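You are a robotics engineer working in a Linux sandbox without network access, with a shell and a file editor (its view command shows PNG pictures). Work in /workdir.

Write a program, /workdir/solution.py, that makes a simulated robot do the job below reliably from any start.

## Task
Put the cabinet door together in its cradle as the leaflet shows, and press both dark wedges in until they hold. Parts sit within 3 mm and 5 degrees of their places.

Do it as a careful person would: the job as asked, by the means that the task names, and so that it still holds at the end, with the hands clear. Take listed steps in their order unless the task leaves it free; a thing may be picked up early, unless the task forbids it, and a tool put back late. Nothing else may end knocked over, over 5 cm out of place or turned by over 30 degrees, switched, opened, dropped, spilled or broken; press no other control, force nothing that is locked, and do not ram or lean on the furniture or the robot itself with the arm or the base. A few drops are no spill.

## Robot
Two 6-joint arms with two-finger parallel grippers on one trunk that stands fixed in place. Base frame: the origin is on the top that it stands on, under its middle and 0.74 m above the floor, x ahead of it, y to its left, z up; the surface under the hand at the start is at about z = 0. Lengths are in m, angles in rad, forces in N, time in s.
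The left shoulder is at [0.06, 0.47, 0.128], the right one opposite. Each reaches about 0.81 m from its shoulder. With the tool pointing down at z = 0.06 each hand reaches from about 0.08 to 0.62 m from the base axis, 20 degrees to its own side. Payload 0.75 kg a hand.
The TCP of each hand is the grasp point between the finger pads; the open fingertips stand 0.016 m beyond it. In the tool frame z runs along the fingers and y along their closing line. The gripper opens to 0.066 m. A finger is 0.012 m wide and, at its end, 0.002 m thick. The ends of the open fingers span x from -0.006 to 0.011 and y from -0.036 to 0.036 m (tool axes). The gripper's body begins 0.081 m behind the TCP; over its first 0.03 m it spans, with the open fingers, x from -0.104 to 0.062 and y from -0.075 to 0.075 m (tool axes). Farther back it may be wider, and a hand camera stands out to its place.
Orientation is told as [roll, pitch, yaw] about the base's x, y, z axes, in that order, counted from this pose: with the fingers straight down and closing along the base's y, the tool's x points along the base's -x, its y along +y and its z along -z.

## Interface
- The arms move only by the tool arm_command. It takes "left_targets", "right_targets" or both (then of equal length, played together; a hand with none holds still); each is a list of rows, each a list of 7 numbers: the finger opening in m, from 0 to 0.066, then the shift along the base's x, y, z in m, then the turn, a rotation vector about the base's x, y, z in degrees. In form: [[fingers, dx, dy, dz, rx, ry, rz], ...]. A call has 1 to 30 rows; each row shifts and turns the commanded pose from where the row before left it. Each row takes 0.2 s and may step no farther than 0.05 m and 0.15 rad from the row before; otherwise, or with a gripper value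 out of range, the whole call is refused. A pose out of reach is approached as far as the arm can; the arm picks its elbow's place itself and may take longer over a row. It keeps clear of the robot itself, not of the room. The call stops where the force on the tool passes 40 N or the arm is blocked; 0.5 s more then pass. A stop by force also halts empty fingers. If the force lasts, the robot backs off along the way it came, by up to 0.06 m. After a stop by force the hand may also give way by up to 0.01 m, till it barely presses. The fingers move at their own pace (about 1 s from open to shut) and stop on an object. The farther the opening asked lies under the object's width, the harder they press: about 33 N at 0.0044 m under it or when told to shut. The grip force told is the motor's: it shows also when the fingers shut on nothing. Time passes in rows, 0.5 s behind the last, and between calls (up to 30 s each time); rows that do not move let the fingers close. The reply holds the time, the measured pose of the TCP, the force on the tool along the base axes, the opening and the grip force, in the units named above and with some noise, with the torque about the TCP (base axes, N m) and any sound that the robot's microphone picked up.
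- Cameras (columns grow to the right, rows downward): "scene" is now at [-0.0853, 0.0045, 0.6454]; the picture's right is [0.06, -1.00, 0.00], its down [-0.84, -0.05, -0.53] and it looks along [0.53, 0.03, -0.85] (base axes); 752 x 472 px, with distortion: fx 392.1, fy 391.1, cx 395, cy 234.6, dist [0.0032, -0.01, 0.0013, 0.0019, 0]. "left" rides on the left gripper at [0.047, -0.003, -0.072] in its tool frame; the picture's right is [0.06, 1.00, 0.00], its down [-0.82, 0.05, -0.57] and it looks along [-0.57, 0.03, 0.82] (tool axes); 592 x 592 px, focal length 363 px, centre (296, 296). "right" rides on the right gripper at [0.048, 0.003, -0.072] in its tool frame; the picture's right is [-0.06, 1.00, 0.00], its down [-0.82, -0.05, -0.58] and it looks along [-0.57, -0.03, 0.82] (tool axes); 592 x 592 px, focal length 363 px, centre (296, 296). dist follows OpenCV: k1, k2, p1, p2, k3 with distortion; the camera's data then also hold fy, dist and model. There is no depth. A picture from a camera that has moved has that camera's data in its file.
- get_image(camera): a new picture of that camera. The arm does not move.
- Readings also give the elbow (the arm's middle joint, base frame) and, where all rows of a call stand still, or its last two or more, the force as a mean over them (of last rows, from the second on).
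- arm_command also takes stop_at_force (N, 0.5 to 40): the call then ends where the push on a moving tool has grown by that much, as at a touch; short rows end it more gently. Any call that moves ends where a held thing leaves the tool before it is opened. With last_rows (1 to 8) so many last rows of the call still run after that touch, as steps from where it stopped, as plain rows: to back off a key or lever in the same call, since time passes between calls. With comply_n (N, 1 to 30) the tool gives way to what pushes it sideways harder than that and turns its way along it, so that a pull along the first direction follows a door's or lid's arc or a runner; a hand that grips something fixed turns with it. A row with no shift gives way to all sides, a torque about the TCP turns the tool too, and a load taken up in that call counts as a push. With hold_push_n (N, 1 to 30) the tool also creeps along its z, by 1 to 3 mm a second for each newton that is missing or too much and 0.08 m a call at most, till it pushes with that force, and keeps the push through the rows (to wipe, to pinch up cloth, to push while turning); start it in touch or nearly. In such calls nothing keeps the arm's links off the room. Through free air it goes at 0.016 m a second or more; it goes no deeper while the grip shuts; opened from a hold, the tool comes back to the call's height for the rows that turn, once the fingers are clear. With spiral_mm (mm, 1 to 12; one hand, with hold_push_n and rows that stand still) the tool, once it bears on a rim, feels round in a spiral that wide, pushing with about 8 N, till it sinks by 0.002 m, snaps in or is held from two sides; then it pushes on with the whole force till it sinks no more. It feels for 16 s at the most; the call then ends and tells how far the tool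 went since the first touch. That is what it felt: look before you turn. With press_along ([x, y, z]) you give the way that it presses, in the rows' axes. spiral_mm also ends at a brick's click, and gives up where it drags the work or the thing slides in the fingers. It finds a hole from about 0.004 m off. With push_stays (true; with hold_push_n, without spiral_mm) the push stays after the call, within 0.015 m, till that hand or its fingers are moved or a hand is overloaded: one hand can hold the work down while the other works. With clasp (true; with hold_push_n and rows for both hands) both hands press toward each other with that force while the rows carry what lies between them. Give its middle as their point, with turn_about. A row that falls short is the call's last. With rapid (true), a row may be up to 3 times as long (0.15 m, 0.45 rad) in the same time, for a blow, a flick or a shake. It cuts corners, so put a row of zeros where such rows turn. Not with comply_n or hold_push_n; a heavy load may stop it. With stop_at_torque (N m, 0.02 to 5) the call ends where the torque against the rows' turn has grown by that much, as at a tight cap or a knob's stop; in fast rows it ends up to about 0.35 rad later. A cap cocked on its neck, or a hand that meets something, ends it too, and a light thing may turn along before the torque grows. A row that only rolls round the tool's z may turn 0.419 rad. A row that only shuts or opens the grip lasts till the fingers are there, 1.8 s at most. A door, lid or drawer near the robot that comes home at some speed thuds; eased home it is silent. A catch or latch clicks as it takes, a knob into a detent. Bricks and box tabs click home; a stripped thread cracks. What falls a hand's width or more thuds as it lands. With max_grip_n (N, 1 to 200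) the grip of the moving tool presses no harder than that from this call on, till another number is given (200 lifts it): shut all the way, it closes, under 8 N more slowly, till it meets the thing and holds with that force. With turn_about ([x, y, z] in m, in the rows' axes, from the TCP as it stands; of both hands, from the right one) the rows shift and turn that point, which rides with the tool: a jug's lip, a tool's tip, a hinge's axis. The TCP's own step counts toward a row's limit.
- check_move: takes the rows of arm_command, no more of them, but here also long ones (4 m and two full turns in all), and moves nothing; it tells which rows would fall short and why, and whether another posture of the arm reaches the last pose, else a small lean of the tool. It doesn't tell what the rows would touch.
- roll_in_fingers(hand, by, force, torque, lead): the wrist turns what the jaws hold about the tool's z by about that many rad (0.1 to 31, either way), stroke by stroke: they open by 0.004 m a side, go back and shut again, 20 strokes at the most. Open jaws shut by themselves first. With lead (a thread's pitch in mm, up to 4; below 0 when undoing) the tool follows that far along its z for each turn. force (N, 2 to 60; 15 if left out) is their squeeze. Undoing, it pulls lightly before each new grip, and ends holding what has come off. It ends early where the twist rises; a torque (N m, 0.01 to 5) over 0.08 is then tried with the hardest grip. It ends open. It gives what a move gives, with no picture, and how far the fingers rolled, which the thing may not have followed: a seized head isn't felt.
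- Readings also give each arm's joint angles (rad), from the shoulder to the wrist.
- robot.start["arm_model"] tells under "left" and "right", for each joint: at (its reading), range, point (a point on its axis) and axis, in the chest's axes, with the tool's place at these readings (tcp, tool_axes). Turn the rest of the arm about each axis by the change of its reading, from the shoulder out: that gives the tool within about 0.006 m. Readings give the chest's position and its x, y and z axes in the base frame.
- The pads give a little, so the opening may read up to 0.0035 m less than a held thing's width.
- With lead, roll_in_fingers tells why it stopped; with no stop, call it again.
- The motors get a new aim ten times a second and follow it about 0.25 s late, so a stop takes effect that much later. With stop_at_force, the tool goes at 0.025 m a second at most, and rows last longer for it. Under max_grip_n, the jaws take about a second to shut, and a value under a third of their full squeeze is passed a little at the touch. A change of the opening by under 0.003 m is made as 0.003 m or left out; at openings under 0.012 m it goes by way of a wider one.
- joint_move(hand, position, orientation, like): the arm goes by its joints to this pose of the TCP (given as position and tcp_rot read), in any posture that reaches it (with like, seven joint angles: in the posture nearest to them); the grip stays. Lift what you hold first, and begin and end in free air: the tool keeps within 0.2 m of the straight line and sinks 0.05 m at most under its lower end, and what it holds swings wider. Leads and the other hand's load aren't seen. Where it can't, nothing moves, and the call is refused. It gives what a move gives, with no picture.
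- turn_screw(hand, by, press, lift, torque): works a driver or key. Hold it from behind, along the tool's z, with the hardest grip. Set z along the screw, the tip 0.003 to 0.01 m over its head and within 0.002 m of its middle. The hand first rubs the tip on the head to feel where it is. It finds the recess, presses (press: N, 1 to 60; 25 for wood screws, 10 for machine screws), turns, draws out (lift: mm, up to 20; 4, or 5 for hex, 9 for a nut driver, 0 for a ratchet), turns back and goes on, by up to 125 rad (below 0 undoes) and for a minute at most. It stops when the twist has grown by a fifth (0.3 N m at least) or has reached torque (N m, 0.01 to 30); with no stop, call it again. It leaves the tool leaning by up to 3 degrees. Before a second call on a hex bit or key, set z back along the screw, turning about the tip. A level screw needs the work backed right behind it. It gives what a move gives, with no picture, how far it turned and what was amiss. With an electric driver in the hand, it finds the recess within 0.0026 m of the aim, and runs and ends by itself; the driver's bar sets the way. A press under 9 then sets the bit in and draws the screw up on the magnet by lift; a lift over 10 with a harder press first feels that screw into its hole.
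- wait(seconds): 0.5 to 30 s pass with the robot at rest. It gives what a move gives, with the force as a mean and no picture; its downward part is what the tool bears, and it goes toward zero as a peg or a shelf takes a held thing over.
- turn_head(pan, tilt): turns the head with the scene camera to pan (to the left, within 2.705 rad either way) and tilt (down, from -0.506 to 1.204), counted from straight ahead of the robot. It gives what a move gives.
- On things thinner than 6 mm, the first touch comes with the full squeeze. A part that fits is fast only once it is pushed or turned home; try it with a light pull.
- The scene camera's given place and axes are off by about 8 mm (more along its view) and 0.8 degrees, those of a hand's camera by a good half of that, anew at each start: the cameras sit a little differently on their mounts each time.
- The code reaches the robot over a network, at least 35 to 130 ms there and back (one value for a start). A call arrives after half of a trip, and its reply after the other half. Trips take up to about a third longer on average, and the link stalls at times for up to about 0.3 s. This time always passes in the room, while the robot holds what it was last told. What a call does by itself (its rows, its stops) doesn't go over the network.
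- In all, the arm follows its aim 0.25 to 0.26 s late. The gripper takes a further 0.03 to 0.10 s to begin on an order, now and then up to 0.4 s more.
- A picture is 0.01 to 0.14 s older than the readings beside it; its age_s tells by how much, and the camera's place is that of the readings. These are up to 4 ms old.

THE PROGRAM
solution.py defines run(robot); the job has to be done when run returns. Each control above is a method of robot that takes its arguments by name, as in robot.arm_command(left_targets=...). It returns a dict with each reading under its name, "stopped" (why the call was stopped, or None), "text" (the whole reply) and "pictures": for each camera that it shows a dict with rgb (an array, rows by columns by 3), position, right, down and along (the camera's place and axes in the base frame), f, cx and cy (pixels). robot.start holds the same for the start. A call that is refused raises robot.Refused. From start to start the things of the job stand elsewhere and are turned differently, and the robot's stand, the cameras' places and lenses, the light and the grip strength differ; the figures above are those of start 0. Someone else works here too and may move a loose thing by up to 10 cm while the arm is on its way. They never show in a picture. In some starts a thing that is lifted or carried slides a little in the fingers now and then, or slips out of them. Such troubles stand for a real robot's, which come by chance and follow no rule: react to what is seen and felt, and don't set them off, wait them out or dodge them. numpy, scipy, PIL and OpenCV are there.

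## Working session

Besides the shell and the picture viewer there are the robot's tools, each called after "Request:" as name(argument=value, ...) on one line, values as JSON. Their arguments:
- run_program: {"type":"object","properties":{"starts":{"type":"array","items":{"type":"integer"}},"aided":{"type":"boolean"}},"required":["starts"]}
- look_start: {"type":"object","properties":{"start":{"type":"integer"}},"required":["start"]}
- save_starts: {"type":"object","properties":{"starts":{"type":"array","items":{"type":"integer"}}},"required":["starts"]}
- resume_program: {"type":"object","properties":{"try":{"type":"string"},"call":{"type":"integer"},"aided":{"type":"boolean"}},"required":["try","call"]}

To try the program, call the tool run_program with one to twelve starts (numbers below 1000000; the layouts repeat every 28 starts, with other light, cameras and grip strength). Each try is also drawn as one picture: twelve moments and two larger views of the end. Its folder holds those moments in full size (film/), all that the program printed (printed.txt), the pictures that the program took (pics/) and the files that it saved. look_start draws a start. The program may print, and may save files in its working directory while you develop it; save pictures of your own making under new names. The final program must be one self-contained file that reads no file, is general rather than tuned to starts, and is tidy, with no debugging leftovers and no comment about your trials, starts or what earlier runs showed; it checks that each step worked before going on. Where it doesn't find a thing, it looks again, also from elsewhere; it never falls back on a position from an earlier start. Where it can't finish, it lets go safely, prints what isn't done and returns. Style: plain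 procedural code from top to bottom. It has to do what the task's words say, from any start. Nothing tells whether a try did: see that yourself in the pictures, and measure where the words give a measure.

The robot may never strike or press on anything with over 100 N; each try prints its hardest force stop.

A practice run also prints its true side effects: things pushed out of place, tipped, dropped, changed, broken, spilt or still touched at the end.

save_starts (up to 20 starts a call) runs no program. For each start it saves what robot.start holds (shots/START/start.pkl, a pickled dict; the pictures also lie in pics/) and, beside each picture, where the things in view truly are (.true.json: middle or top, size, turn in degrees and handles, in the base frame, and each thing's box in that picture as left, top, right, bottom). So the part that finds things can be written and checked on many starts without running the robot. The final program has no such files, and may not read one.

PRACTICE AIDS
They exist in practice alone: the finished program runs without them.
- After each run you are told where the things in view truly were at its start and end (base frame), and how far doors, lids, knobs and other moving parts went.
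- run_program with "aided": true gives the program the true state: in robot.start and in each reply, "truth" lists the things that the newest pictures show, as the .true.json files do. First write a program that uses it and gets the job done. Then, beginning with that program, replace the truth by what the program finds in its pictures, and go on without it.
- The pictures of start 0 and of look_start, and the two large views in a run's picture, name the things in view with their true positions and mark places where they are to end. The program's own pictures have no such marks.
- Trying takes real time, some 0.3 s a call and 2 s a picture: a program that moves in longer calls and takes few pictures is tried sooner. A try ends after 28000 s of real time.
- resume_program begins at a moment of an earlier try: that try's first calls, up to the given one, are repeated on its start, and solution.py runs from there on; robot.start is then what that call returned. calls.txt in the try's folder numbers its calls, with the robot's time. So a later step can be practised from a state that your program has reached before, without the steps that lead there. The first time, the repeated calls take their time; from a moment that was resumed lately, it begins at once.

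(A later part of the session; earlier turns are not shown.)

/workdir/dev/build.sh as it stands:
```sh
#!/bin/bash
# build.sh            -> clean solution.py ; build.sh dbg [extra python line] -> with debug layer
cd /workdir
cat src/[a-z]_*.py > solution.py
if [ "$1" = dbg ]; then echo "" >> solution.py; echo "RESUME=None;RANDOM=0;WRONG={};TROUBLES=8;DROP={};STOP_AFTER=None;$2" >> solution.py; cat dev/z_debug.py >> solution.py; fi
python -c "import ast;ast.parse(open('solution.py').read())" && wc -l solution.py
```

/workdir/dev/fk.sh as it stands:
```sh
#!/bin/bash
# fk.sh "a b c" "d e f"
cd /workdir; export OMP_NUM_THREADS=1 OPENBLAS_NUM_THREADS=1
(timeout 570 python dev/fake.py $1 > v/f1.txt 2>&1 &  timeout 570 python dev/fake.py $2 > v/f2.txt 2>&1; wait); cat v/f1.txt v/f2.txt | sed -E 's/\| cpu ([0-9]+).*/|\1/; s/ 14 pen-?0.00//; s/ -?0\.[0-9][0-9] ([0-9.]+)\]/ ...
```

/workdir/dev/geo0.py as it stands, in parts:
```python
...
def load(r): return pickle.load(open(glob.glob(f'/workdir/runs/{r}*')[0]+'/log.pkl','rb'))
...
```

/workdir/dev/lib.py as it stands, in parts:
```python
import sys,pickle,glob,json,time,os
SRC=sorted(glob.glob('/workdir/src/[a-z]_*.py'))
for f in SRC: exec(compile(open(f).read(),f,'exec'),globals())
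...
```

```bash
cd /workdir; dev/fk.sh "1 2 3 4 6 7 8 9 11 12 13" "15 16 17 18 19 20 21 23 25 26 27" | cut -c1-260
```

```text
1 [0.315 0.03 ] L(0.5) [end 0.1] L(0.4) [mid 0.1] L(1.7) <17 R> [end 0.1] R(0.5) [pan 0.2] v14 R(1.7) <12 L> [pan 0.0] v8 R(0.0) [upp 0.0] R(0.3) [wed 0.0] v6 L(0.9) [wed 0.0] v4 R(0.3) [wed 0.0] v6 |41
2 [0.315 0.03 ] L(0.5) [end 0.1] L(0.4) [mid 0.1] L(1.9) <20 R> [end 0.1] R(0.5) [pan 0.2] v14 R(1.7) <13 L> [pan 0.0] v4 L(0.0) [upp 0.0] R(0.3) [wed 0.0] v6 L(1.0) [wed 0.0] v4 R(0.3) [wed 0.0] v6 |42
3 [ 0.265 -0.02 ] 14 pen-0.24 L(0.9) <19 R> [mid 0.0] R(0.6) <20 L> [end 0.0] L(1.8) <11 R> [end 0.0] R(0.3) [pan 0.0] v6 R(1.7) <13 L> [pan 0.0] v4 R(0.0) [upp 0.0] R(0.3) [wed 0.0] v6 R(0.7) [wed 0.0] v4 |39
4 [ 0.315 -0.02 ] R(0.4) [end 0.5] L(0.4) <12 R> [end 0.0] L(0.6) [mid 0.1] R(0.2) [pan 0.0] v6 R(1.7) <16 L> [pan 0.0] v8 R(0.0) [upp 0.0] R(0.3) [wed 0.0] v6 R(0.6) [wed 0.0] v6 |42
6 [ 0.265 -0.02 ] L(0.5) <12 R> [end 0.0] L(0.4) [mid 0.1] R(0.6) [end 0.1] R(0.3) [pan 0.0] v6 R(1.7) <13 L> [pan 0.0] v4 R(0.0) [upp 0.0] R(0.3) [wed 0.0] v6 R(0.7) [wed 0.0] v4 |40
7 [ 0.215 -0.02 ] L(0.6) <11 R> [end 0.0] L(0.4) <11 R> [mid 0.0] L(0.6) [end 0.1] R(0.3) [pan 0.1] v10 R(1.8) <12 L> [pan 0.1] v6 R(1.0) [upp 0.0] R(0.3) [wed 0.0] v6 R(0.8) [wed 0.0] v4 |36
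8 [0.215 0.03 ] L(0.5) [end 0.1] L(0.9) [mid 0.1] L(1.7) <14 R> [end 0.0] R(0.4) [pan 0.1] v6 R(1.7) <12 L> [pan 0.0] v6 R(0.0) [upp 0.0] R(0.3) [wed 0.0] v6 L(0.9) [wed 0.0] v4 R(0.3) [wed 0.0] v6 |40
9 [0.315 0.03 ] 14 pen-3.23 L(0.1) [mid 0.1] L(0.6) <18 R> [end 0.0] L(0.6) <11 R> <13 L> [end 0.0] R(0.5) [pan 0.2] v14 R(1.7) <13 L> [pan 0.0] v4 L(0.0) [upp 0.0] R(0.3) [wed 0.0] v6 L(1.0) [wed 0.0] v4 R(0.3) [wed 0.0] v6 |48
11 [0.315 0.03 ] L(0.5) <16 R> [end 0.0] L(0.5) [mid 0.1] L(0.5) <12 R> <16 L> [end 0.0] R(0.5) [pan 0.2] v14 R(1.7) <13 L> [pan 0.0] v4 L(0.0) [upp 0.0] R(0.3) [wed 0.0] v6 L(0.9) [wed 0.0] v4 R(0.3) [wed 0.0] v6 |43
12 [ 0.315 -0.02 ] 13 pen-0.25 R(0.0) {down upper stile [ 0.5  -0.16  0.02]} L(0.1) [end 0.1] R(0.5) [end 0.1] L(0.5) [mid 0.1] R(0.2) [pan 0.0] v6 R(1.8) <12 L> [pan 0.0] v8 R(0.0) [upp 0.0] R(0.3) [wed 0.0] v6 R(0.6) [wed 0.0] v6 |49
13 [0.315 0.03 ] L(0.5) [end 0.1] L(0.5) [mid 0.1] L(1.7) <11 R> [end 0.0] R(0.5) [pan 0.2] v14 R(1.7) <13 L> [pan 0.0] v4 L(0.0) [upp 0.0] R(0.3) [wed 0.0] v6 L(1.0) [wed 0.0] v4 R(0.3) [wed 0.0] v6 |45
15 [0.315 0.03 ] L(0.2) [end 0.1] L(0.5) <18 R> [end 0.0] R(1.2) [mid 0.1] R(0.5) [pan 0.2] v14 R(1.7) <13 L> [pan 0.0] v4 L(0.0) [upp 0.0] R(0.3) [wed 0.0] v6 L(1.0) [wed 0.0] v4 R(0.3) [wed 0.0] v6 |41
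16 [0.315 0.03 ] L(0.5) <11 R> [end 0.0] L(0.5) [mid 0.1] L(0.5) [end 0.1] R(0.5) [pan 0.2] v14 R(1.7) <12 L> [pan 0.0] v8 L(0.0) [upp 0.0] R(0.3) [wed 0.0] v6 L(1.0) [wed 0.0] v4 R(0.3) [wed 0.0] v6 |39
17 [ 0.315 -0.07 ] R(0.0) {down upper stile [ 0.49 -0.28  0.02]} R(0.4) [end 0.1] L(0.5) [mid 0.1] L(0.5) [end 0.1] R(0.2) [pan 0.1] v10 R(2.0) <15 L> [pan 0.4] v12 R(0.0) [upp 0.0] R(0.3) [wed 0.0] v6 R(0.4) [wed 0.0] v4 |49
18 [0.315 0.03 ] 13 pen-0.00 L(0.1) [end 0.1] L(0.5) <19 R> [end 0.0] L(0.5) [mid 0.1] R(0.6) [pan 0.2] v14 R(1.7) <13 L> [pan 0.0] v4 L(0.0) [upp 0.0] R(0.3) [wed 0.0] v6 L(1.0) [wed 0.0] v4 R(0.3) [wed 0.0] v6 |41
19 [ 0.315 -0.02 ] 13 pen-0.01 L(0.0) {down upper stile [0.51 0.02]} L(0.3) [mid 0.1] L(0.5) <20 R> [end 0.0] L(0.5) [end 0.1] R(0.2) [pan 0.0] v6 R(1.8) <16 L> [pan 0.0] v8 L(0.1) [upp 0.0] R(0.3) [wed 0.0] v6 R(0.6) [wed 0.0] v6 |47
20 [0.265 0.03 ] R(0.0) {down upper stile [ 0.45 -0.12  0.02]} R(0.5) [end 0.1] L(0.4) [mid 0.1] L(0.5) [end 0.1] R(0.3) [pan 0.0] v8 R(1.7) <13 L> [pan 0.0] v6 R(0.1) [upp 0.0] R(0.3) [wed 0.0] v6 R(1.2) [wed 0.3] v4 |52
21 [0.315 0.03 ] L(0.7) [end 0.1] L(0.5) [mid 0.1] R(0.5) <25 L> [end 0.3] R(0.5) [pan 0.2] v14 R(1.7) <13 L> [pan 0.0] v4 L(0.0) [upp 0.0] R(0.3) [wed 0.0] v6 L(1.0) [wed 0.0] v4 R(0.3) [wed 0.0] v6 |44
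23 [0.215 0.03 ] 14 pen-0.01 L(0.2) [end 0.1] L(0.9) <13 R> [end 0.1] L(0.9) [mid 0.2] R(0.4) [pan 0.1] v6 R(1.7) <12 L> [pan 0.0] v6 L(0.0) [upp 0.0] R(0.3) [wed 0.0] v6 L(0.9) [wed 0.0] v4 R(0.3) [wed 0.0] v4 |43
25 [0.315 0.03 ] L(0.5) <11 R> [end 0.0] L(0.5) [mid 0.1] L(0.5) <12 R> <13 L> [end 0.0] R(0.5) [pan 0.2] v14 R(1.7) <13 L> [pan 0.0] v4 L(0.0) [upp 0.0] R(0.3) [wed 0.0] v6 L(0.9) [wed 0.0] v4 R(0.3) [wed 0.0] v6 |43
26 [0.315 0.03 ] 14 pen-0.01 L(0.3) <21 R> [end 0.0] L(0.5) [mid 0.1] L(0.5) <12 R> <13 L> [end 0.0] R(0.6) [pan 0.2] v14 R(1.7) <13 L> [pan 0.0] v4 L(0.0) [upp 0.0] R(0.3) [wed 0.0] v6 L(0.9) [wed 0.0] v4 R(0.3) [wed 0.0] v6 |49
27 [0.315 0.03 ] L(0.1) <12 R> [end 0.0] L(0.5) <18 R> [end 0.0] {drag [0.08 0.03 0.  ]} L(0.5) [mid 0.1] R(0.5) [pan 0.2] v14 R(1.7) <13 L> [pan 0.0] v4 L(0.0) [upp 0.0] R(0.3) [wed 0.0] v6 L(0.9) [wed 0.0] v4 R(0.3) [wed 0.0] v6 |71
```

```bash
cd /workdir; ls -d runs/*_start27 runs/*_start55 runs/*_start83 runs/*_start111 runs/*_start139 2>/dev/null; for r in 022_start111 025_start139; do echo $r; grep -E " pick | drag |TROUBLE|find (rail|upper)|score" runs/$r/log.txt | cut -c1-120 | head -24; done
```

```text
runs/015_start27
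runs/022_start111
runs/025_start139
022_start111
  64   83.6     -> score 0.68 s0.85 w0.64 n30 [660.94 101.87  -1.56]
  64   83.6    find upper stile
  64   83.6     -> score 1.15 s0.92 w0.75 n263 [187.49  56.86  22.23]
  64   83.6    find rail
  64   83.6     -> score 1.03 s0.87 w0.66 n314 [478.62 200.32   9.34]
  64   83.6    find rail
  64   83.6     -> score 1.04 s0.63 w0.48 n397 [375.    47.1    9.49]
  64   83.6    find rail
  64   83.6     -> score 0.98 s0.81 w0.64 n249 [380.11 111.29  38.07]
  66  103.5   pick rail 3 left cly ap[0.9 0.  0.5] pin[0 0 0] cost 0.1
 135  186.3   pick rail 2 right cly ap[1.  0.  0.3] pin[ -2   0 -76] cost 2.1
 214  272.8   pick rail 1 left cly ap[ 1.   0.  -0.3] pin[ -4   0 -32] cost 1.8
 310  378.9   pick panel 1 right clx ap[ 0.   0.5 -0.9] pin[ 0 10 28] cost 0.6
 392  465.6   pick panel 2 right clx ap[ 0.  -0.3 -1. ] pin[0 0 0] cost 1.7
 513  598.3   pick upper stile right clx ap[ 0.   0.5 -0.9] pin[0 0 8] cost 0.0
 581  669.8   pick wedge 1 right clx ap[ 0.   0.1 -1. ] pin[ 0  0 14] cost 0.3
 603  697.5  TROUBLE the wedge slipped out of the hand
 604  698.3  TROUBLE a move was stopped: stopped (right hand): the held thing left the tool; the commanded pose is now t
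 619  715.9    -> score 1.03 s0.89 w0.62 n60 [ 172.31 -245.01    3.15]
 621  718.2   pick wedge 2 right clx ap[ 0.  -0.1 -1. ] pin[ 0  0 14] cost 0.3
 676  782.5  pick wedge 2 left clx ap[ 0.   0.8 -0.6] pin[ 0  0 17] cost 0.8
 785  893.7   pick wedge 1 right cly ap[ 0.8 -0.  -0.6] pin[-7  0 14] cost 1.8
025_start139
  57   70.5     -> score 0.69 s0.79 w0.47 n127 [660.84 100.03   4.1 ]
  57   70.5    find upper stile
  57   70.5     -> score 1.20 s0.91 w0.70 n217 [183.63  48.47  22.06]
  57   70.5    find rail
  57   70.5     -> score 1.07 s0.79 w0.54 n307 [472.63 196.36   8.75]
  57   70.5    find rail
  57   70.5     -> score 1.08 s0.58 w0.52 n288 [375.08 105.62  37.96]
  57   70.5    find rail
  57   70.5     -> score 0.96 s0.85 w0.58 n214 [371.14  41.08   9.28]
  59   84.8   pick rail 2 left cly ap[ 0.9 -0.  -0.5] pin[0 0 0] cost 0.1
 125  157.0   pick rail 3 right cly ap[ 1.   0.  -0.3] pin[-2  0 76] cost 2.1
 218  258.8   pick rail 1 left cly ap[ 1.   0.  -0.3] pin[ -4   0 -32] cost 1.9
 320  370.0   pick panel 1 right clx ap[ 0.   0.5 -0.9] pin[ 0 10 28] cost 0.6
 412  461.3   pick panel 2 right clx ap[ 0.  -0.3 -1. ] pin[0 0 0] cost 1.7
 535  587.8   pick upper stile left clx ap[ 0.  -0.3 -1. ] pin[ 0  0 14] cost 0.0
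 605  659.9   pick wedge 1 right clx ap[ 0.  -0.1 -1. ] pin[ 0  0 17] cost 0.3
 627  686.3  TROUBLE test drop
 642  704.1    -> score 0.97 s0.90 w0.65 n64 [ 236.65 -263.96   46.7 ]
 654  719.1   pick wedge 1 right clx ap[ 0.  -0.1 -1. ] pin[ 0  0 14] cost 0.3
 733  800.7  pick wedge 1 left clx ap[ 0.   0.8 -0.6] pin[ 0  0 17] cost 0.7
 834  896.8   pick wedge 2 right clx ap[ 0.  -0.1 -1. ] pin[ 0  0 14] cost 0.3
 861  927.2  TROUBLE test drop
 876  946.3    -> score 1.02 s0.00 w0.00 n0 [ 103.8  -208.63   43.75]
 884  958.4    -> score 1.00 s0.75 w0.42 n41 [ 124.12 -208.2    16.62]
```

Request:
look_start(start=27)

```text
clock: 0.0
left_position: [0.3463, 0.066, 0.2342]
left_tcp_rot: [0.018, 0.014, -0.009]
left_contact_force: [0.3, 0.4, -0.3]
left_torque: [0.02, -0.02, -0.02]
left_width: 0.0659
left_grip_force: 0.1
left_joint angles: [0.955, 0.571, 0.0, 0.709, 0.002, 1.883, 0.944]
left_elbow: [0.183, 0.297, 0.3479]
right_position: [0.3767, -0.3593, 0.2365]
right_tcp_rot: [-0.009, 0.019, 0.005]
right_contact_force: [0.6, 0.1, -0.6]
right_torque: [-0.03, 0.02, 0.02]
right_width: 0.0659
right_grip_force: 0.2
right_joint angles: [0.337, -0.066, 0.0, 1.62, -0.002, 1.609, 0.332]
right_elbow: [0.097, -0.4571, 0.4309]
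chest position: [0.0001, -0.0, 0.1279]
chest axes: [[1.0, 0.0, 0.0], [0.0, 1.0, 0.0], [0.0, 0.0, 1.0]]
head pan, tilt: [-0.014, 0.916]
pictures: runs/032_start27/pics/000_scene.png, runs/032_start27/pics/000_right.png, runs/032_start27/pics/000_left.png
```

```bash
cd /workdir; export OMP_NUM_THREADS=1 OPENBLAS_NUM_THREADS=1; cat dev/fake.py | cut -c1-240; python3 - <<'E'
import json
for t in json.load(open('/workdir/shots/27/pics/000_scene.true.json'))['things']: print(t['name'],t['centre'],t['yaw'],t['tilt'])
E
```

```text
# offline kinematic test: python dev/fake.py 0 1 2 ...
exec(open('/workdir/dev/lib.py').read())
import types,traceback
def all_truth(st):
    out={}
    for s in (st,st+28):
        for f in glob.glob(f'/workdir/shots/{s}/pics/*.true.json'):
            for t in json.load(open(f))['things']: out[t['name'],tuple(np.round(t['centre'],2))]=t
    o=[]
    for t in out.values():
        if not any(u['name']==t['name'] and length(np.subtract(u['centre'],t['centre']))<.01 for u in o): o.append(t)
    return o
def layout(st):
    tr=all_truth(st);C=cradle_of(tr);th=jig_things(C);n=0;rails=[]
    for t in tr:
        yaw=rotation([0,0,np.radians(t['yaw']+90)]);c=list(t['centre'])
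        if t['name']=='door leaflet': c[2]=0;th['leaflet']=dict(kind='leaflet',pose=pose(yaw,c),state='loose')
        if t['name']=='upper stile': th['upper stile']=dict(kind='upper stile',pose=pose(yaw,c),state='loose')
        if 'rail' in t['name']: rails.append(t)
    for t in sorted(rails,key=lambda t:t['centre'][2]):
        n+=1;yaw=rotation([0,0,np.radians(t['yaw']+90)]);c=t['centre'];tl=np.radians(t['tilt'])
        if abs(c[2]-.0225)<.002 and t['tilt']>87: cands=[pose(rotation([0,0,np.radians(t['yaw']+a)])@rotation([np.pi/2,0,0]),c) for a in (0,)]
        else: cands=[pose(yaw@rotation([0,s*tl,0]),c) for s in (1,-1)]
        B=[(SHAPES[x['kind']],x['pose']) for x in th.values()]
        def pen(T):
            P=apply(T,SHAPES['rail']['points']);g=gaps_to(B,P[:,None],np.zeros(1));return np.minimum(g,0).sum()+np.minimum(P[:,2],0).sum()
        T=max(cands,key=pen);th[f'rail {n}']=dict(kind='rail',pose=T,state='loose',true=t['name'],pen=pen(T))
    return C,th
class Fake:
    class Refused(Exception): pass
    def __init__(s,st):
        s.start=pickle.load(open(f'/workdir/shots/{st}/start.pkl','rb'));s.n=0;s.t=0;s.next_width=0
        s.q={h:np.delete(s.start[h+'_joint angles'],2) for h in HANDS};s.w={h:.066 for h in HANDS}
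    def reply(s):
        s.n+=1;r={'stopped':None}
        for h in HANDS: r.update({h+'_joint angles':np.insert(s.q[h],2,0),h+'_position':tool_pose(h,s.q[h],NO_ERRORS)[:3,3],h+'_width':s.w[h],h+'_contact_force':[0,0,0]})
        return r
    def wait(s,seconds): s.t+=seconds;return s.reply()
    def joint_move(s,hand,position,orientation,like): s.q[hand]=np.delete(like,2);s.t+=2;return s.reply()
    def arm_command(s,**k):
        (h,rows),=k.items();h=h.split('_')[0];T=tool_pose(h,s.q[h],NO_ERRORS);s.t+=.5+.2*len(rows)
        for r in rows:
            T=nudged(T,np.r_[r[1:4],np.radians(r[4:])]);s.w[h]=r[0] if r[0]>0 else s.next_width
        q=postures(h,T[None],NO_ERRORS)[int(s.q[h][4]<0),0]
        if np.isfinite(q).all(): s.q[h]=q
        else: print('  fake: unreachable row')
        return s.reply()
FRICTION=FRICTION*0+1e-9
def sag(arm,j): return np.zeros(6)
NP=[0]
def snap(job,camera):
    NP[0]+=1
    return {**job['scene lens'],'pose':job['scene'][0] if camera=='scene' else camera_model(job['arms'][camera],job['arms'][camera]['joints'])[0],'robot':[],'camera':camera}
def refit(job,name,views,doubt):
    t=job['things'][name]
    if t['state']=='placed': t['pose']=t['seat']@shift(z=.001)
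    return 1
def check_loose(job):
    for t in job['things'].values():
        if t['state']=='lost': t['state']='loose'
    for a in job['arms'].values(): park(job,a)
def groove_contrast(job,name,view,pts):
  side=np.sign(pts.mean((0,1)).sum())
  if name=='upper stile': return .5*(side<0)
  return .5 if job['things'][name]['true']=='middle rail' or side==job['things'][name].setdefault('side',job['rng'].choice([1,-1])) else 0
def fit_body(views,shape,others,start,doubt,rng):
    FB[0]+=1;ok=(FB[0]-1)%8<2
    if FB[0]%8==1: OUT.append('o%s'%np.abs(unit(views[0]['pose'][:3,3]-start[:3,3])@start[:3,:2]).round(1))
    return {'pose':start,'support':.5+.4*ok,'worth':.5}
FB=[0]
def press(job,arm,p,f): job['snaps']+=1
_drag=drag
def drag(job,n):
    job['robot'].next_width=0;b=job['things'][n]['pose'][:3,3];_drag(job,n);OUT.append('{drag %s}'%(job['things'][n]['pose'][:3,3]-b).round(2))
def desc(g): return 'cl%s ap%s pin%s'%('xyz'[np.abs(g[:3,1]).argmax()],np.round(g[:3,2],1),np.round(apply(g,PINCH)*1000).astype(int))
_close=close_on
def close_on(job,name,plan):
    job['robot'].next_width=plan['width']-.0005
    OUT.append('%s%s'%(plan['arm']['hand'][0].upper(),'(%.1f)'%plan['cost'] if 'cost' in plan else '>'))
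    if VERB: print('   grasp',name,plan['arm']['hand'],desc(plan['grasp']),'toolz',(job['things'][name]['pose']@plan['grasp'])[:3,2].round(2),'open %.3f'%plan['arm']['opening'])
    _close(job,name,plan)
_put=put
def put(job,arm,plan):
    OUT.append('[%s %.2f %.1f]'%(job['things'][arm['held']]['kind'][:3],(inverse(job['jig'])@plan['seat'])[1,3],plan['cost']))
    if VERB: print('   put toolz',tool_pose(arm['hand'],plan['joints'][1],NO_ERRORS)[:3,2].round(2),plan['joints'][1].round(2))
    _put(job,arm,plan)
_ho=hand_over
def hand_over(job,g,p):
    OUT.append('<%.0f'%(1000*hands_apart(p['grasp'][None],p['width'],inverse(g['grip']),g['width'])[0]));_ho(job,g,p)
_lf=lowest_free
def lowest_free(job,a):
    r=_lf(job,a)
    if r>0: OUT.append('v%.0f'%(r*1000))
    return r
_sd=set_down
def set_down(job,arm):
    n=arm['held'];_sd(job,arm);OUT.append('{down %s %s}'%(n,job['things'][n]['pose'][:3,3].round(2)))
_watch=watch
def watch(job,arm,name,frame,points,*keep):
    v=_watch(job,arm,name,frame,points,*keep);points=apply(frame,points)
    if not v: OUT.append('NOVIEW')
    elif VERB: print('   watch from',(v[0]['pose'][:3,3]-points.mean(0)).round(2))
    return v
_push=push_home
def push_home(job,name):
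    job['robot'].next_width=0;job['things'][name]['pushed']=1;_push(job,name)
VERB='-v' in sys.argv;TROUBLES=1
_travel=travel
def travel(job,arm,goal):
    try: _travel(job,arm,goal)
    except RuntimeError:
        B=obstacles_for(job,arm);N=[k for k,t in job['things'].items() if k!=arm['held']]+['o']*6
        for q in (arm['joints'],goal):
            g=[room_for(arm,q,[b],arm['width'],load_of(job,arm))[0] for b in B];print('   route',q.round(2),'%.1f'%(min(g)*1000),N[np.argmin(g)],'self %.1f'%(1000*room_for(arm,q,[],arm['width'],load_of(job,arm))[0]),[f.name for f in traceba
        raise
if __name__=='__main__':
  for st in [int(a) for a in sys.argv[1:] if a[0]!='-']:
    OUT=[];t0=time.time();NP[0]=0
    R=Fake(st);job=begin(R);job['jig'],job['things']=layout(st);job['scene']=(view_of(R.start['pictures']['scene'])['pose'],None)
    try:
        for a in job['arms'].values():
            swing(job,a,a['joints']-[0,.3,0,0,0,0])
        for a in job['arms'].values(): park(job,a)
        job['floor']=0
        LOOSE={k:0 for k in job['things'] if k[:4] in('leaf','uppe') or k in('rail 1','rail 2','rail 3')}
        for t in job['things'].values(): t.update(tries=0,misses=0,moves=0,pushes=0,puts=0,fast=False,tumbled=False)
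        ALL=globals().setdefault('ALL',STEPS);STEPS=[[n for n in s if n in job['things']] for s in ALL]
        if not persist(job,build_door,26): OUT.append('FAIL')
    except RuntimeError as e: OUT.append('FAIL %s'%e)
    print(st,job['jig'][:2,3],len(job['things']),'pen%.2f'%min(t.get('pen',0) for t in job['things'].values()),' '.join(OUT),'| cpu %.0f calls %d pics %d t %.0f'%(time.time()-t0,R.n,NP[0],R.t),flush=True)
upper stile [0.195, 0.052, 0.023] -101.0 0
end rail [0.388, 0.105, 0.038] 97.0 110
middle rail [0.382, 0.041, 0.01] 4.0 90
end rail [0.486, 0.194, 0.01] 19.0 90
raised panel [0.334, -0.3, 0.074] -90.0 1
raised panel [0.398, -0.3, 0.074] -90.0 1
dark wedge [0.25, -0.258, 0.028] -90.0 0
dark wedge [0.25, -0.302, 0.028] -90.0 0
lower stile [0.315, 0.03, 0.035] -90.0 0
door leaflet [0.674, 0.095, 0.133] -91.0 0
```

```bash
cd /workdir; export OMP_NUM_THREADS=1 OPENBLAS_NUM_THREADS=1; sed 's#/workdir/src/\[a-z\]_#/workdir/v/src_027/[a-z]_#' dev/lib.py > /tmp/lib_old.py; sed 's#/workdir/dev/lib.py#/tmp/lib_old.py#' dev/fake.py > /tmp/fake_old.py; (python3 /tmp/fake_old.py 27 -v > /tmp/o1.txt 2>&1 & python3 dev/fake.py 27 -v > /tmp/o2.txt 2>&1; wait); grep -v "watch\|put tool" /tmp/o1.txt | head -8 | cut -c1-200;  tail -1 /tmp/o1.txt | cut -c1-200; grep -v "watch\|put tool" /tmp/o2.txt | head -8| cut -c1-200
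```

```text
   grasp rail 3 left cly ap[-0.9  0.   0.5] pin[0 0 0] toolz [ 0.17  0.02 -0.98] open 0.066
   grasp rail 3 right cly ap[ 0.  0. -1.] pin[ 0  0 32] toolz [0.15 0.8  0.58] open 0.061
   grasp rail 2 left cly ap[1.  0.  0.3] pin[-4  0  0] toolz [-0.08  0.24 -0.97] open 0.066
   grasp rail 1 left cly ap[ 0.9  0.  -0.5] pin[-4  0  0] toolz [ 0.03 -0.5  -0.87] open 0.066
   grasp panel 1 right clx ap[ 0.   0.3 -1. ] pin[  0 -10  14] toolz [ 0.    0.26 -0.97] open 0.040
   grasp panel 2 right clx ap[ 0. -0. -1.] pin[0 0 0] toolz [ 0. -0. -1.] open 0.040
   grasp panel 2 left clx ap[-0.  -0.3  1. ] pin[  0 -10 -28] toolz [ 0.08 -0.83  0.55] open 0.032
   grasp upper stile left clx ap[ 0.  -0.3 -1. ] pin[0 0 0] toolz [-0.05 -0.25 -0.97] open 0.044
27 [0.315 0.03 ] 14 pen-0.00 L(0.1) <15 R> [end -0.15 0.0] L(0.5) [end 0.15 0.1] {drag [0.08 0.03 0.  ]} L(0.5) [mid 0.00 0.1] R(0.5) [pan -0.07 0.2] v14 R(1.7) <13 L> [pan 0.07 0.0] v4 L(0.0) [upp 0.
   grasp rail 3 left cly ap[-0.9  0.   0.5] pin[0 0 0] toolz [ 0.17  0.02 -0.98] open 0.066
   grasp rail 3 right clx ap[ 0.   0.5 -0.9] pin[ 0  0 16] toolz [ 0.29  0.59 -0.75] open 0.036
   grasp rail 2 left cly ap[1.  0.  0.3] pin[-4  0  0] toolz [-0.08  0.24 -0.97] open 0.066
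   grasp rail 2 right clx ap[ 0.  -0.9 -0.5] pin[ 0  0 32] toolz [ 0.77  0.39 -0.51] open 0.036
   grasp rail 1 left cly ap[ 0.9  0.  -0.5] pin[-4  0  0] toolz [ 0.03 -0.5  -0.87] open 0.066
   grasp panel 1 right clx ap[ 0.   0.3 -1. ] pin[  0 -10  14] toolz [ 0.    0.26 -0.97] open 0.040
   grasp panel 2 right clx ap[ 0. -0. -1.] pin[0 0 0] toolz [ 0. -0. -1.] open 0.040
   grasp panel 2 left clx ap[0.  0.3 1. ] pin[  0  10 -28] toolz [ 0.25 -0.85  0.46] open 0.032
```

```bash
cd /workdir; cp -r src v/src_033; dev/build.sh; wc -l solution.py; python3 -m pyflakes solution.py 2>&1 | head; python3 -c "import ast;ast.parse(open('solution.py').read())"; tail -n 14 solution.py
```

```text
2581 solution.py
2581 solution.py
python3.13: No module named pyflakes
            if troubles[-7:].count(troubles[-1]) == 7:
                break
    return False


def run(robot):
    job = begin(robot)
    if persist(job, find_jig, 3) and persist(job, survey, 3):
        persist(job, build_door, ROUNDS)
    clear = persist(job, clear_hands, 5)
    missing = [name for name in sum(STEPS, []) if name not in job["things"] or not seated(job["things"][name])]
    print(f"Not done: {', '.join(missing)}." if missing else "The door is together and both wedges hold.")
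    if not clear:
        print("Not done: taking the hands clear.")
```

Request:
run_program(starts=[166,167,168,169,170,171,172,173,174,175,176,177])

```text
start 166: the program ran to its end; ended at 1026 s after 931 calls; force stops 0; side effects: none; picture: runs/033_start166/film.png
truly, at the start (base frame, m): upper stile middle [0.199, -0.026, 0.023], turned -93.0 degrees; end rail middle [0.191, 0.223, 0.026], turned 131.0 degrees; middle rail middle [0.165, 0.261, 0.01], turned 85.0 degrees; end rail middle [0.429, 0.121, 0.01], turned 164.0 degrees; raised panel middle [0.334, -0.3, 0.074], turned -90.0 degrees; raised panel middle [0.398, -0.3, 0.074], turned -90.0 degrees; dark wedge middle [0.25, -0.258, 0.028], turned -90.0 degrees; dark wedge middle [0.25, -0.302, 0.028], turned -90.0 degrees; lower stile middle [0.315, 0.03, 0.035], turned -90.0 degrees; door leaflet middle [0.608, 0.092, 0.133], turned -82.0 degrees
truly, at the end (base frame, m): upper stile middle [0.315, 0.03, 0.2], turned -90.0 degrees; end rail middle [0.315, -0.12, 0.117], turned 90.0 degrees; middle rail middle [0.315, 0.03, 0.117], turned 90.0 degrees; end rail middle [0.315, 0.18, 0.117], turned -90.0 degrees; raised panel middle [0.315, -0.045, 0.116], turned -90.0 degrees; raised panel middle [0.314, 0.106, 0.116], turned -90.0 degrees; dark wedge middle [0.315, 0.199, 0.216], turned -90.0 degrees; dark wedge middle [0.315, -0.139, 0.216], turned -90.0 degrees
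The door is together and both wedges hold.

start 167: the program ran to its end; ended at 903 s after 851 calls; force stops 0; side effects: none; picture: runs/033_start167/film.png
truly, at the start (base frame, m): upper stile middle [0.195, 0.052, 0.023], turned -101.0 degrees; end rail middle [0.388, 0.105, 0.038], turned 97.0 degrees; middle rail middle [0.382, 0.041, 0.01], turned 4.0 degrees; end rail middle [0.486, 0.194, 0.01], turned 19.0 degrees; raised panel middle [0.334, -0.3, 0.074], turned -90.0 degrees; raised panel middle [0.398, -0.3, 0.074], turned -90.0 degrees; dark wedge middle [0.25, -0.258, 0.028], turned -90.0 degrees; dark wedge middle [0.25, -0.302, 0.028], turned -90.0 degrees; lower stile middle [0.315, 0.03, 0.035], turned -90.0 degrees; door leaflet middle [0.674, 0.095, 0.133], turned -91.0 degrees
truly, at the end (base frame, m): upper stile middle [0.315, 0.03, 0.2], turned 90.0 degrees; end rail middle [0.315, 0.18, 0.117], turned -90.0 degrees; middle rail middle [0.315, 0.03, 0.117], turned 90.0 degrees; end rail middle [0.315, -0.12, 0.117], turned 90.0 degrees; raised panel middle [0.315, -0.045, 0.116], turned -90.0 degrees; raised panel middle [0.315, 0.106, 0.116], turned -90.0 degrees; dark wedge middle [0.315, 0.199, 0.216], turned 90.0 degrees; dark wedge middle [0.315, -0.139, 0.216], turned 90.0 degrees
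The door is together and both wedges hold.

start 168: the program ran to its end; ended at 1043 s after 926 calls; force stops 0; side effects: none; picture: runs/033_start168/film.png
truly, at the start (base frame, m): upper stile middle [0.475, 0.137, 0.023], turned -100.0 degrees; end rail middle [0.448, 0.208, 0.043], turned 74.0 degrees; middle rail middle [0.187, 0.164, 0.01], turned 46.0 degrees; end rail middle [0.315, 0.41, 0.01], turned 78.0 degrees; raised panel middle [0.334, -0.3, 0.074], turned -90.0 degrees; raised panel middle [0.398, -0.3, 0.074], turned -90.0 degrees; dark wedge middle [0.25, -0.258, 0.028], turned -90.0 degrees; dark wedge middle [0.25, -0.302, 0.028], turned -90.0 degrees; lower stile middle [0.315, 0.03, 0.035], turned -90.0 degrees; door leaflet middle [0.642, 0.056, 0.133], turned -90.0 degrees
truly, at the end (base frame, m): upper stile middle [0.315, 0.03, 0.2], turned 90.0 degrees; end rail middle [0.315, -0.12, 0.117], turned 90.0 degrees; middle rail middle [0.315, 0.03, 0.117], turned 90.0 degrees; end rail middle [0.316, 0.18, 0.117], turned -90.0 degrees; raised panel middle [0.315, -0.046, 0.116], turned -90.0 degrees; raised panel middle [0.315, 0.104, 0.116], turned -90.0 degrees; dark wedge middle [0.316, 0.199, 0.216], turned -90.0 degrees; dark wedge middle [0.315, -0.139, 0.216], turned 90.0 degrees
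Trouble: the rail has shifted.
The door is together and both wedges hold.

start 169: the program ran to its end; ended at 897 s after 830 calls; force stops 0; side effects: none; picture: runs/033_start169/film.png
truly, at the start (base frame, m): upper stile middle [0.483, -0.077, 0.023], turned 104.0 degrees; end rail middle [0.159, 0.121, 0.01], turned 34.0 degrees; middle rail middle [0.33, 0.458, 0.01], turned 66.0 degrees; end rail middle [0.477, 0.244, 0.01], turned 161.0 degrees; raised panel middle [0.334, -0.3, 0.074], turned -90.0 degrees; raised panel middle [0.398, -0.3, 0.074], turned -90.0 degrees; dark wedge middle [0.25, -0.258, 0.028], turned -90.0 degrees; dark wedge middle [0.25, -0.302, 0.028], turned -90.0 degrees; lower stile middle [0.315, 0.03, 0.035], turned -90.0 degrees; door leaflet middle [0.675, 0.024, 0.133], turned -85.0 degrees
truly, at the end (base frame, m): upper stile middle [0.315, 0.03, 0.2], turned 90.0 degrees; end rail middle [0.315, -0.12, 0.117], turned 90.0 degrees; middle rail middle [0.315, 0.03, 0.117], turned 90.0 degrees; end rail middle [0.315, 0.18, 0.117], turned -90.0 degrees; raised panel middle [0.315, -0.046, 0.116], turned -90.0 degrees; raised panel middle [0.315, 0.104, 0.116], turned -90.0 degrees; dark wedge middle [0.315, 0.199, 0.216], turned 90.0 degrees; dark wedge middle [0.315, -0.139, 0.216], turned 90.0 degrees
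The door is together and both wedges hold.

start 170: the program ran to its end; ended at 1071 s after 943 calls; force stops 0; side effects: none; picture: runs/033_start170/film.png
truly, at the start (base frame, m): upper stile middle [0.195, -0.024, 0.023], turned 69.0 degrees; end rail middle [0.4, 0.162, 0.01], turned 160.0 degrees; middle rail middle [0.472, 0.24, 0.01], turned 9.0 degrees; end rail middle [0.16, 0.282, 0.01], turned 57.0 degrees; raised panel middle [0.334, -0.3, 0.074], turned -90.0 degrees; raised panel middle [0.398, -0.3, 0.074], turned -90.0 degrees; dark wedge middle [0.25, -0.258, 0.028], turned -90.0 degrees; dark wedge middle [0.25, -0.302, 0.028], turned -90.0 degrees; lower stile middle [0.315, 0.03, 0.035], turned -90.0 degrees; door leaflet middle [0.664, -0.02, 0.133], turned -85.0 degrees
truly, at the end (base frame, m): upper stile middle [0.315, 0.03, 0.2], turned -90.0 degrees; end rail middle [0.315, 0.18, 0.117], turned -90.0 degrees; middle rail middle [0.315, 0.03, 0.117], turned 90.0 degrees; end rail middle [0.315, -0.12, 0.117], turned 90.0 degrees; raised panel middle [0.315, -0.045, 0.116], turned -90.0 degrees; raised panel middle [0.315, 0.105, 0.116], turned -90.0 degrees; dark wedge middle [0.314, 0.199, 0.216], turned 90.0 degrees; dark wedge middle [0.315, -0.139, 0.216], turned 90.0 degrees
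The door is together and both wedges hold.

start 171: the program ran to its end; ended at 1122 s after 1045 calls; force stops 0; side effects: none; picture: runs/033_start171/film.png
truly, at the start (base frame, m): upper stile middle [0.153, 0.011, 0.023], turned 104.0 degrees; end rail middle [0.428, 0.005, 0.01], turned 103.0 degrees; middle rail middle [0.317, 0.14, 0.032], turned -134.0 degrees; end rail middle [0.392, 0.118, 0.01], turned 46.0 degrees; raised panel middle [0.284, -0.35, 0.074], turned -90.0 degrees; raised panel middle [0.348, -0.35, 0.074], turned -90.0 degrees; dark wedge middle [0.2, -0.308, 0.028], turned -90.0 degrees; dark wedge middle [0.2, -0.352, 0.028], turned -90.0 degrees; lower stile middle [0.265, -0.02, 0.035], turned -90.0 degrees; door leaflet middle [0.629, -0.025, 0.133], turned -89.0 degrees
truly, at the end (base frame, m): upper stile middle [0.265, -0.02, 0.2], turned 90.0 degrees; end rail middle [0.265, 0.13, 0.117], turned -90.0 degrees; middle rail middle [0.265, -0.02, 0.117], turned 90.0 degrees; end rail middle [0.265, -0.17, 0.117], turned 90.0 degrees; raised panel middle [0.265, -0.096, 0.116], turned -90.0 degrees; raised panel middle [0.265, 0.055, 0.116], turned -90.0 degrees; dark wedge middle [0.265, -0.189, 0.216], turned 90.0 degrees; dark wedge middle [0.265, 0.149, 0.216], turned -90.0 degrees
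Trouble: the upper stile slipped out of the hand.
Trouble: the wedge slipped out of the hand.
Trouble: the left arm can't follow a straight line here.
The door is together and both wedges hold.

start 172: the program ran to its end; ended at 1070 s after 983 calls; force stops 0; side effects: none; picture: runs/033_start172/film.png
truly, at the start (base frame, m): upper stile middle [0.179, 0.075, 0.023], turned 84.0 degrees; end rail middle [0.451, 0.088, 0.01], turned 142.0 degrees; middle rail middle [0.439, 0.183, 0.01], turned 137.0 degrees; end rail middle [0.418, 0.121, 0.03], turned -11.0 degrees; raised panel middle [0.334, -0.35, 0.074], turned -90.0 degrees; raised panel middle [0.398, -0.35, 0.074], turned -90.0 degrees; dark wedge middle [0.25, -0.308, 0.028], turned -90.0 degrees; dark wedge middle [0.25, -0.352, 0.028], turned -90.0 degrees; lower stile middle [0.315, -0.02, 0.035], turned -90.0 degrees; door leaflet middle [0.655, -0.042, 0.133], turned -88.0 degrees
truly, at the end (base frame, m): upper stile middle [0.315, -0.02, 0.2], turned 90.0 degrees; end rail middle [0.315, 0.13, 0.117], turned -90.0 degrees; middle rail middle [0.315, -0.02, 0.117], turned 90.0 degrees; end rail middle [0.315, -0.17, 0.117], turned 90.0 degrees; raised panel middle [0.315, -0.095, 0.116], turned -90.0 degrees; raised panel middle [0.315, 0.055, 0.116], turned 90.0 degrees; dark wedge middle [0.315, 0.149, 0.216], turned -89.0 degrees; dark wedge middle [0.315, -0.19, 0.216], turned 90.0 degrees
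Trouble: the wedge slipped out of the hand.
The door is together and both wedges hold.

start 173: the program ran to its end; ended at 970 s after 910 calls; force stops 0; side effects: none; picture: runs/033_start173/film.png
truly, at the start (base frame, m): upper stile middle [0.487, -0.116, 0.023], turned 99.0 degrees; end rail middle [0.503, 0.244, 0.01], turned -54.0 degrees; middle rail middle [0.461, 0.276, 0.01], turned -50.0 degrees; end rail middle [0.492, 0.083, 0.01], turned -152.0 degrees; raised panel middle [0.334, -0.3, 0.074], turned -90.0 degrees; raised panel middle [0.398, -0.3, 0.074], turned -90.0 degrees; dark wedge middle [0.25, -0.258, 0.028], turned -90.0 degrees; dark wedge middle [0.25, -0.302, 0.028], turned -90.0 degrees; lower stile middle [0.315, 0.03, 0.035], turned -90.0 degrees; door leaflet middle [0.673, 0.061, 0.133], turned -97.0 degrees
truly, at the end (base frame, m): upper stile middle [0.315, 0.031, 0.2], turned 90.0 degrees; end rail middle [0.315, 0.18, 0.117], turned -90.0 degrees; middle rail middle [0.315, 0.03, 0.117], turned -90.0 degrees; end rail middle [0.315, -0.119, 0.117], turned 90.0 degrees; raised panel middle [0.315, -0.045, 0.116], turned -90.0 degrees; raised panel middle [0.315, 0.105, 0.116], turned -90.0 degrees; dark wedge middle [0.314, 0.2, 0.216], turned 91.0 degrees; dark wedge middle [0.315, -0.138, 0.216], turned 91.0 degrees
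Trouble: the upper stile slipped out of the hand.
The door is together and both wedges hold.

start 174: the program ran to its end; ended at 864 s after 798 calls; force stops 0; side effects: none; picture: runs/033_start174/film.png
truly, at the start (base frame, m): upper stile middle [0.164, -0.016, 0.023], turned -86.0 degrees; end rail middle [0.446, 0.212, 0.01], turned 148.0 degrees; middle rail middle [0.279, 0.386, 0.01], turned 71.0 degrees; end rail middle [0.419, 0.056, 0.01], turned -50.0 degrees; raised panel middle [0.284, -0.35, 0.074], turned -90.0 degrees; raised panel middle [0.348, -0.35, 0.074], turned -90.0 degrees; dark wedge middle [0.2, -0.308, 0.028], turned -90.0 degrees; dark wedge middle [0.2, -0.352, 0.028], turned -90.0 degrees; lower stile middle [0.265, -0.02, 0.035], turned -90.0 degrees; door leaflet middle [0.645, -0.035, 0.133], turned -90.0 degrees
truly, at the end (base frame, m): upper stile middle [0.265, -0.02, 0.2], turned 90.0 degrees; end rail middle [0.265, 0.13, 0.117], turned -90.0 degrees; middle rail middle [0.265, -0.02, 0.117], turned 90.0 degrees; end rail middle [0.265, -0.17, 0.117], turned 90.0 degrees; raised panel middle [0.265, -0.096, 0.116], turned -90.0 degrees; raised panel middle [0.265, 0.056, 0.116], turned 90.0 degrees; dark wedge middle [0.265, -0.189, 0.216], turned 90.0 degrees; dark wedge middle [0.265, 0.149, 0.216], turned 90.0 degrees
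The door is together and both wedges hold.

start 175: the program ran to its end; ended at 985 s after 852 calls; force stops 0; side effects: none; picture: runs/033_start175/film.png
truly, at the start (base frame, m): upper stile middle [0.088, 0.009, 0.023], turned -85.0 degrees; end rail middle [0.444, 0.182, 0.01], turned -65.0 degrees; middle rail middle [0.253, 0.361, 0.01], turned -83.0 degrees; end rail middle [0.336, 0.23, 0.01], turned 89.0 degrees; raised panel middle [0.234, -0.35, 0.074], turned -90.0 degrees; raised panel middle [0.298, -0.35, 0.074], turned -90.0 degrees; dark wedge middle [0.15, -0.308, 0.028], turned -90.0 degrees; dark wedge middle [0.15, -0.352, 0.028], turned -90.0 degrees; lower stile middle [0.215, -0.02, 0.035], turned -90.0 degrees; door leaflet middle [0.527, -0.146, 0.133], turned -73.0 degrees
truly, at the end (base frame, m): upper stile middle [0.215, -0.019, 0.2], turned -90.0 degrees; end rail middle [0.215, -0.17, 0.117], turned 90.0 degrees; middle rail middle [0.215, -0.02, 0.117], turned -90.0 degrees; end rail middle [0.215, 0.13, 0.117], turned -90.0 degrees; raised panel middle [0.215, -0.094, 0.116], turned -90.0 degrees; raised panel middle [0.215, 0.055, 0.116], turned -90.0 degrees; dark wedge middle [0.215, -0.188, 0.216], turned 90.0 degrees; dark wedge middle [0.215, 0.15, 0.216], turned 90.0 degrees
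Trouble: the fingers did not get hold of the end rail.
The door is together and both wedges hold.

start 176: the program ran to its end; ended at 934 s after 849 calls; force stops 0; side effects: none; picture: runs/033_start176/film.png
truly, at the start (base frame, m): upper stile middle [0.375, -0.099, 0.023], turned -103.0 degrees; end rail middle [0.039, 0.219, 0.01], turned 125.0 degrees; middle rail middle [0.394, 0.434, 0.01], turned 105.0 degrees; end rail middle [0.401, 0.211, 0.01], turned -148.0 degrees; raised panel middle [0.234, -0.3, 0.074], turned -90.0 degrees; raised panel middle [0.298, -0.3, 0.074], turned -90.0 degrees; dark wedge middle [0.15, -0.258, 0.028], turned -90.0 degrees; dark wedge middle [0.15, -0.302, 0.028], turned -90.0 degrees; lower stile middle [0.215, 0.03, 0.035], turned -90.0 degrees; door leaflet middle [0.586, 0.042, 0.133], turned -90.0 degrees
truly, at the end (base frame, m): upper stile middle [0.215, 0.031, 0.2], turned -90.0 degrees; end rail middle [0.215, 0.18, 0.117], turned -90.0 degrees; middle rail middle [0.215, 0.031, 0.117], turned 90.0 degrees; end rail middle [0.215, -0.12, 0.117], turned 90.0 degrees; raised panel middle [0.215, -0.045, 0.116], turned -90.0 degrees; raised panel middle [0.215, 0.105, 0.116], turned -90.0 degrees; dark wedge middle [0.215, 0.2, 0.216], turned 90.0 degrees; dark wedge middle [0.215, -0.138, 0.216], turned 90.0 degrees
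The door is together and both wedges hold.

start 177: the program ran to its end; ended at 2106 s after 1434 calls; force stops 0; side effects: none; picture: runs/033_start177/film.png
truly, at the start (base frame, m): upper stile middle [0.172, 0.078, 0.023], turned -117.0 degrees; end rail middle [0.569, 0.335, 0.01], turned 67.0 degrees; middle rail middle [0.427, 0.043, 0.023], turned -105.0 degrees; end rail middle [0.467, 0.208, 0.01], turned 29.0 degrees; raised panel middle [0.334, -0.3, 0.074], turned -90.0 degrees; raised panel middle [0.398, -0.3, 0.074], turned -90.0 degrees; dark wedge middle [0.25, -0.258, 0.028], turned -90.0 degrees; dark wedge middle [0.25, -0.302, 0.028], turned -90.0 degrees; lower stile middle [0.315, 0.03, 0.035], turned -90.0 degrees; door leaflet middle [0.568, -0.107, 0.133], turned -87.0 degrees
truly, at the end (base frame, m): upper stile middle [0.354, 0.136, 0.054], turned 90.0 degrees; end rail middle [0.438, -0.014, 0.028], turned 90.0 degrees; middle rail middle [0.476, 0.172, 0.02], turned 139.0 degrees; end rail middle [0.315, 0.18, 0.117], turned -90.0 degrees; raised panel middle [0.444, 0.228, 0.008], turned -75.0 degrees; raised panel middle [0.315, 0.104, 0.116], turned 90.0 degrees; dark wedge middle [0.337, 0.293, 0.064], turned 125.0 degrees; dark wedge middle [0.25, -0.302, 0.028], turned -90.0 degrees
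Trouble: the wedge stands askew.
Trouble: the wedge can't be made out in the hand.
Trouble: the wedge can't be made out in the hand.
Trouble: the wedge can't be made out in the hand.
Trouble: the wedge can't be made out in the hand.
Trouble: the wedge slipped out of the hand.
Trouble: the wedge can't be found.
Trouble: the wedge can't be found.
Trouble: the wedge can't be found.
Trouble: the wedge can't be found.
Trouble: the wedge can't be found.
Trouble: the wedge can't be found.
Trouble: the wedge can't be found.
Not done: rail 2, panel 1, upper stile, wedge 1, wedge 2.
```

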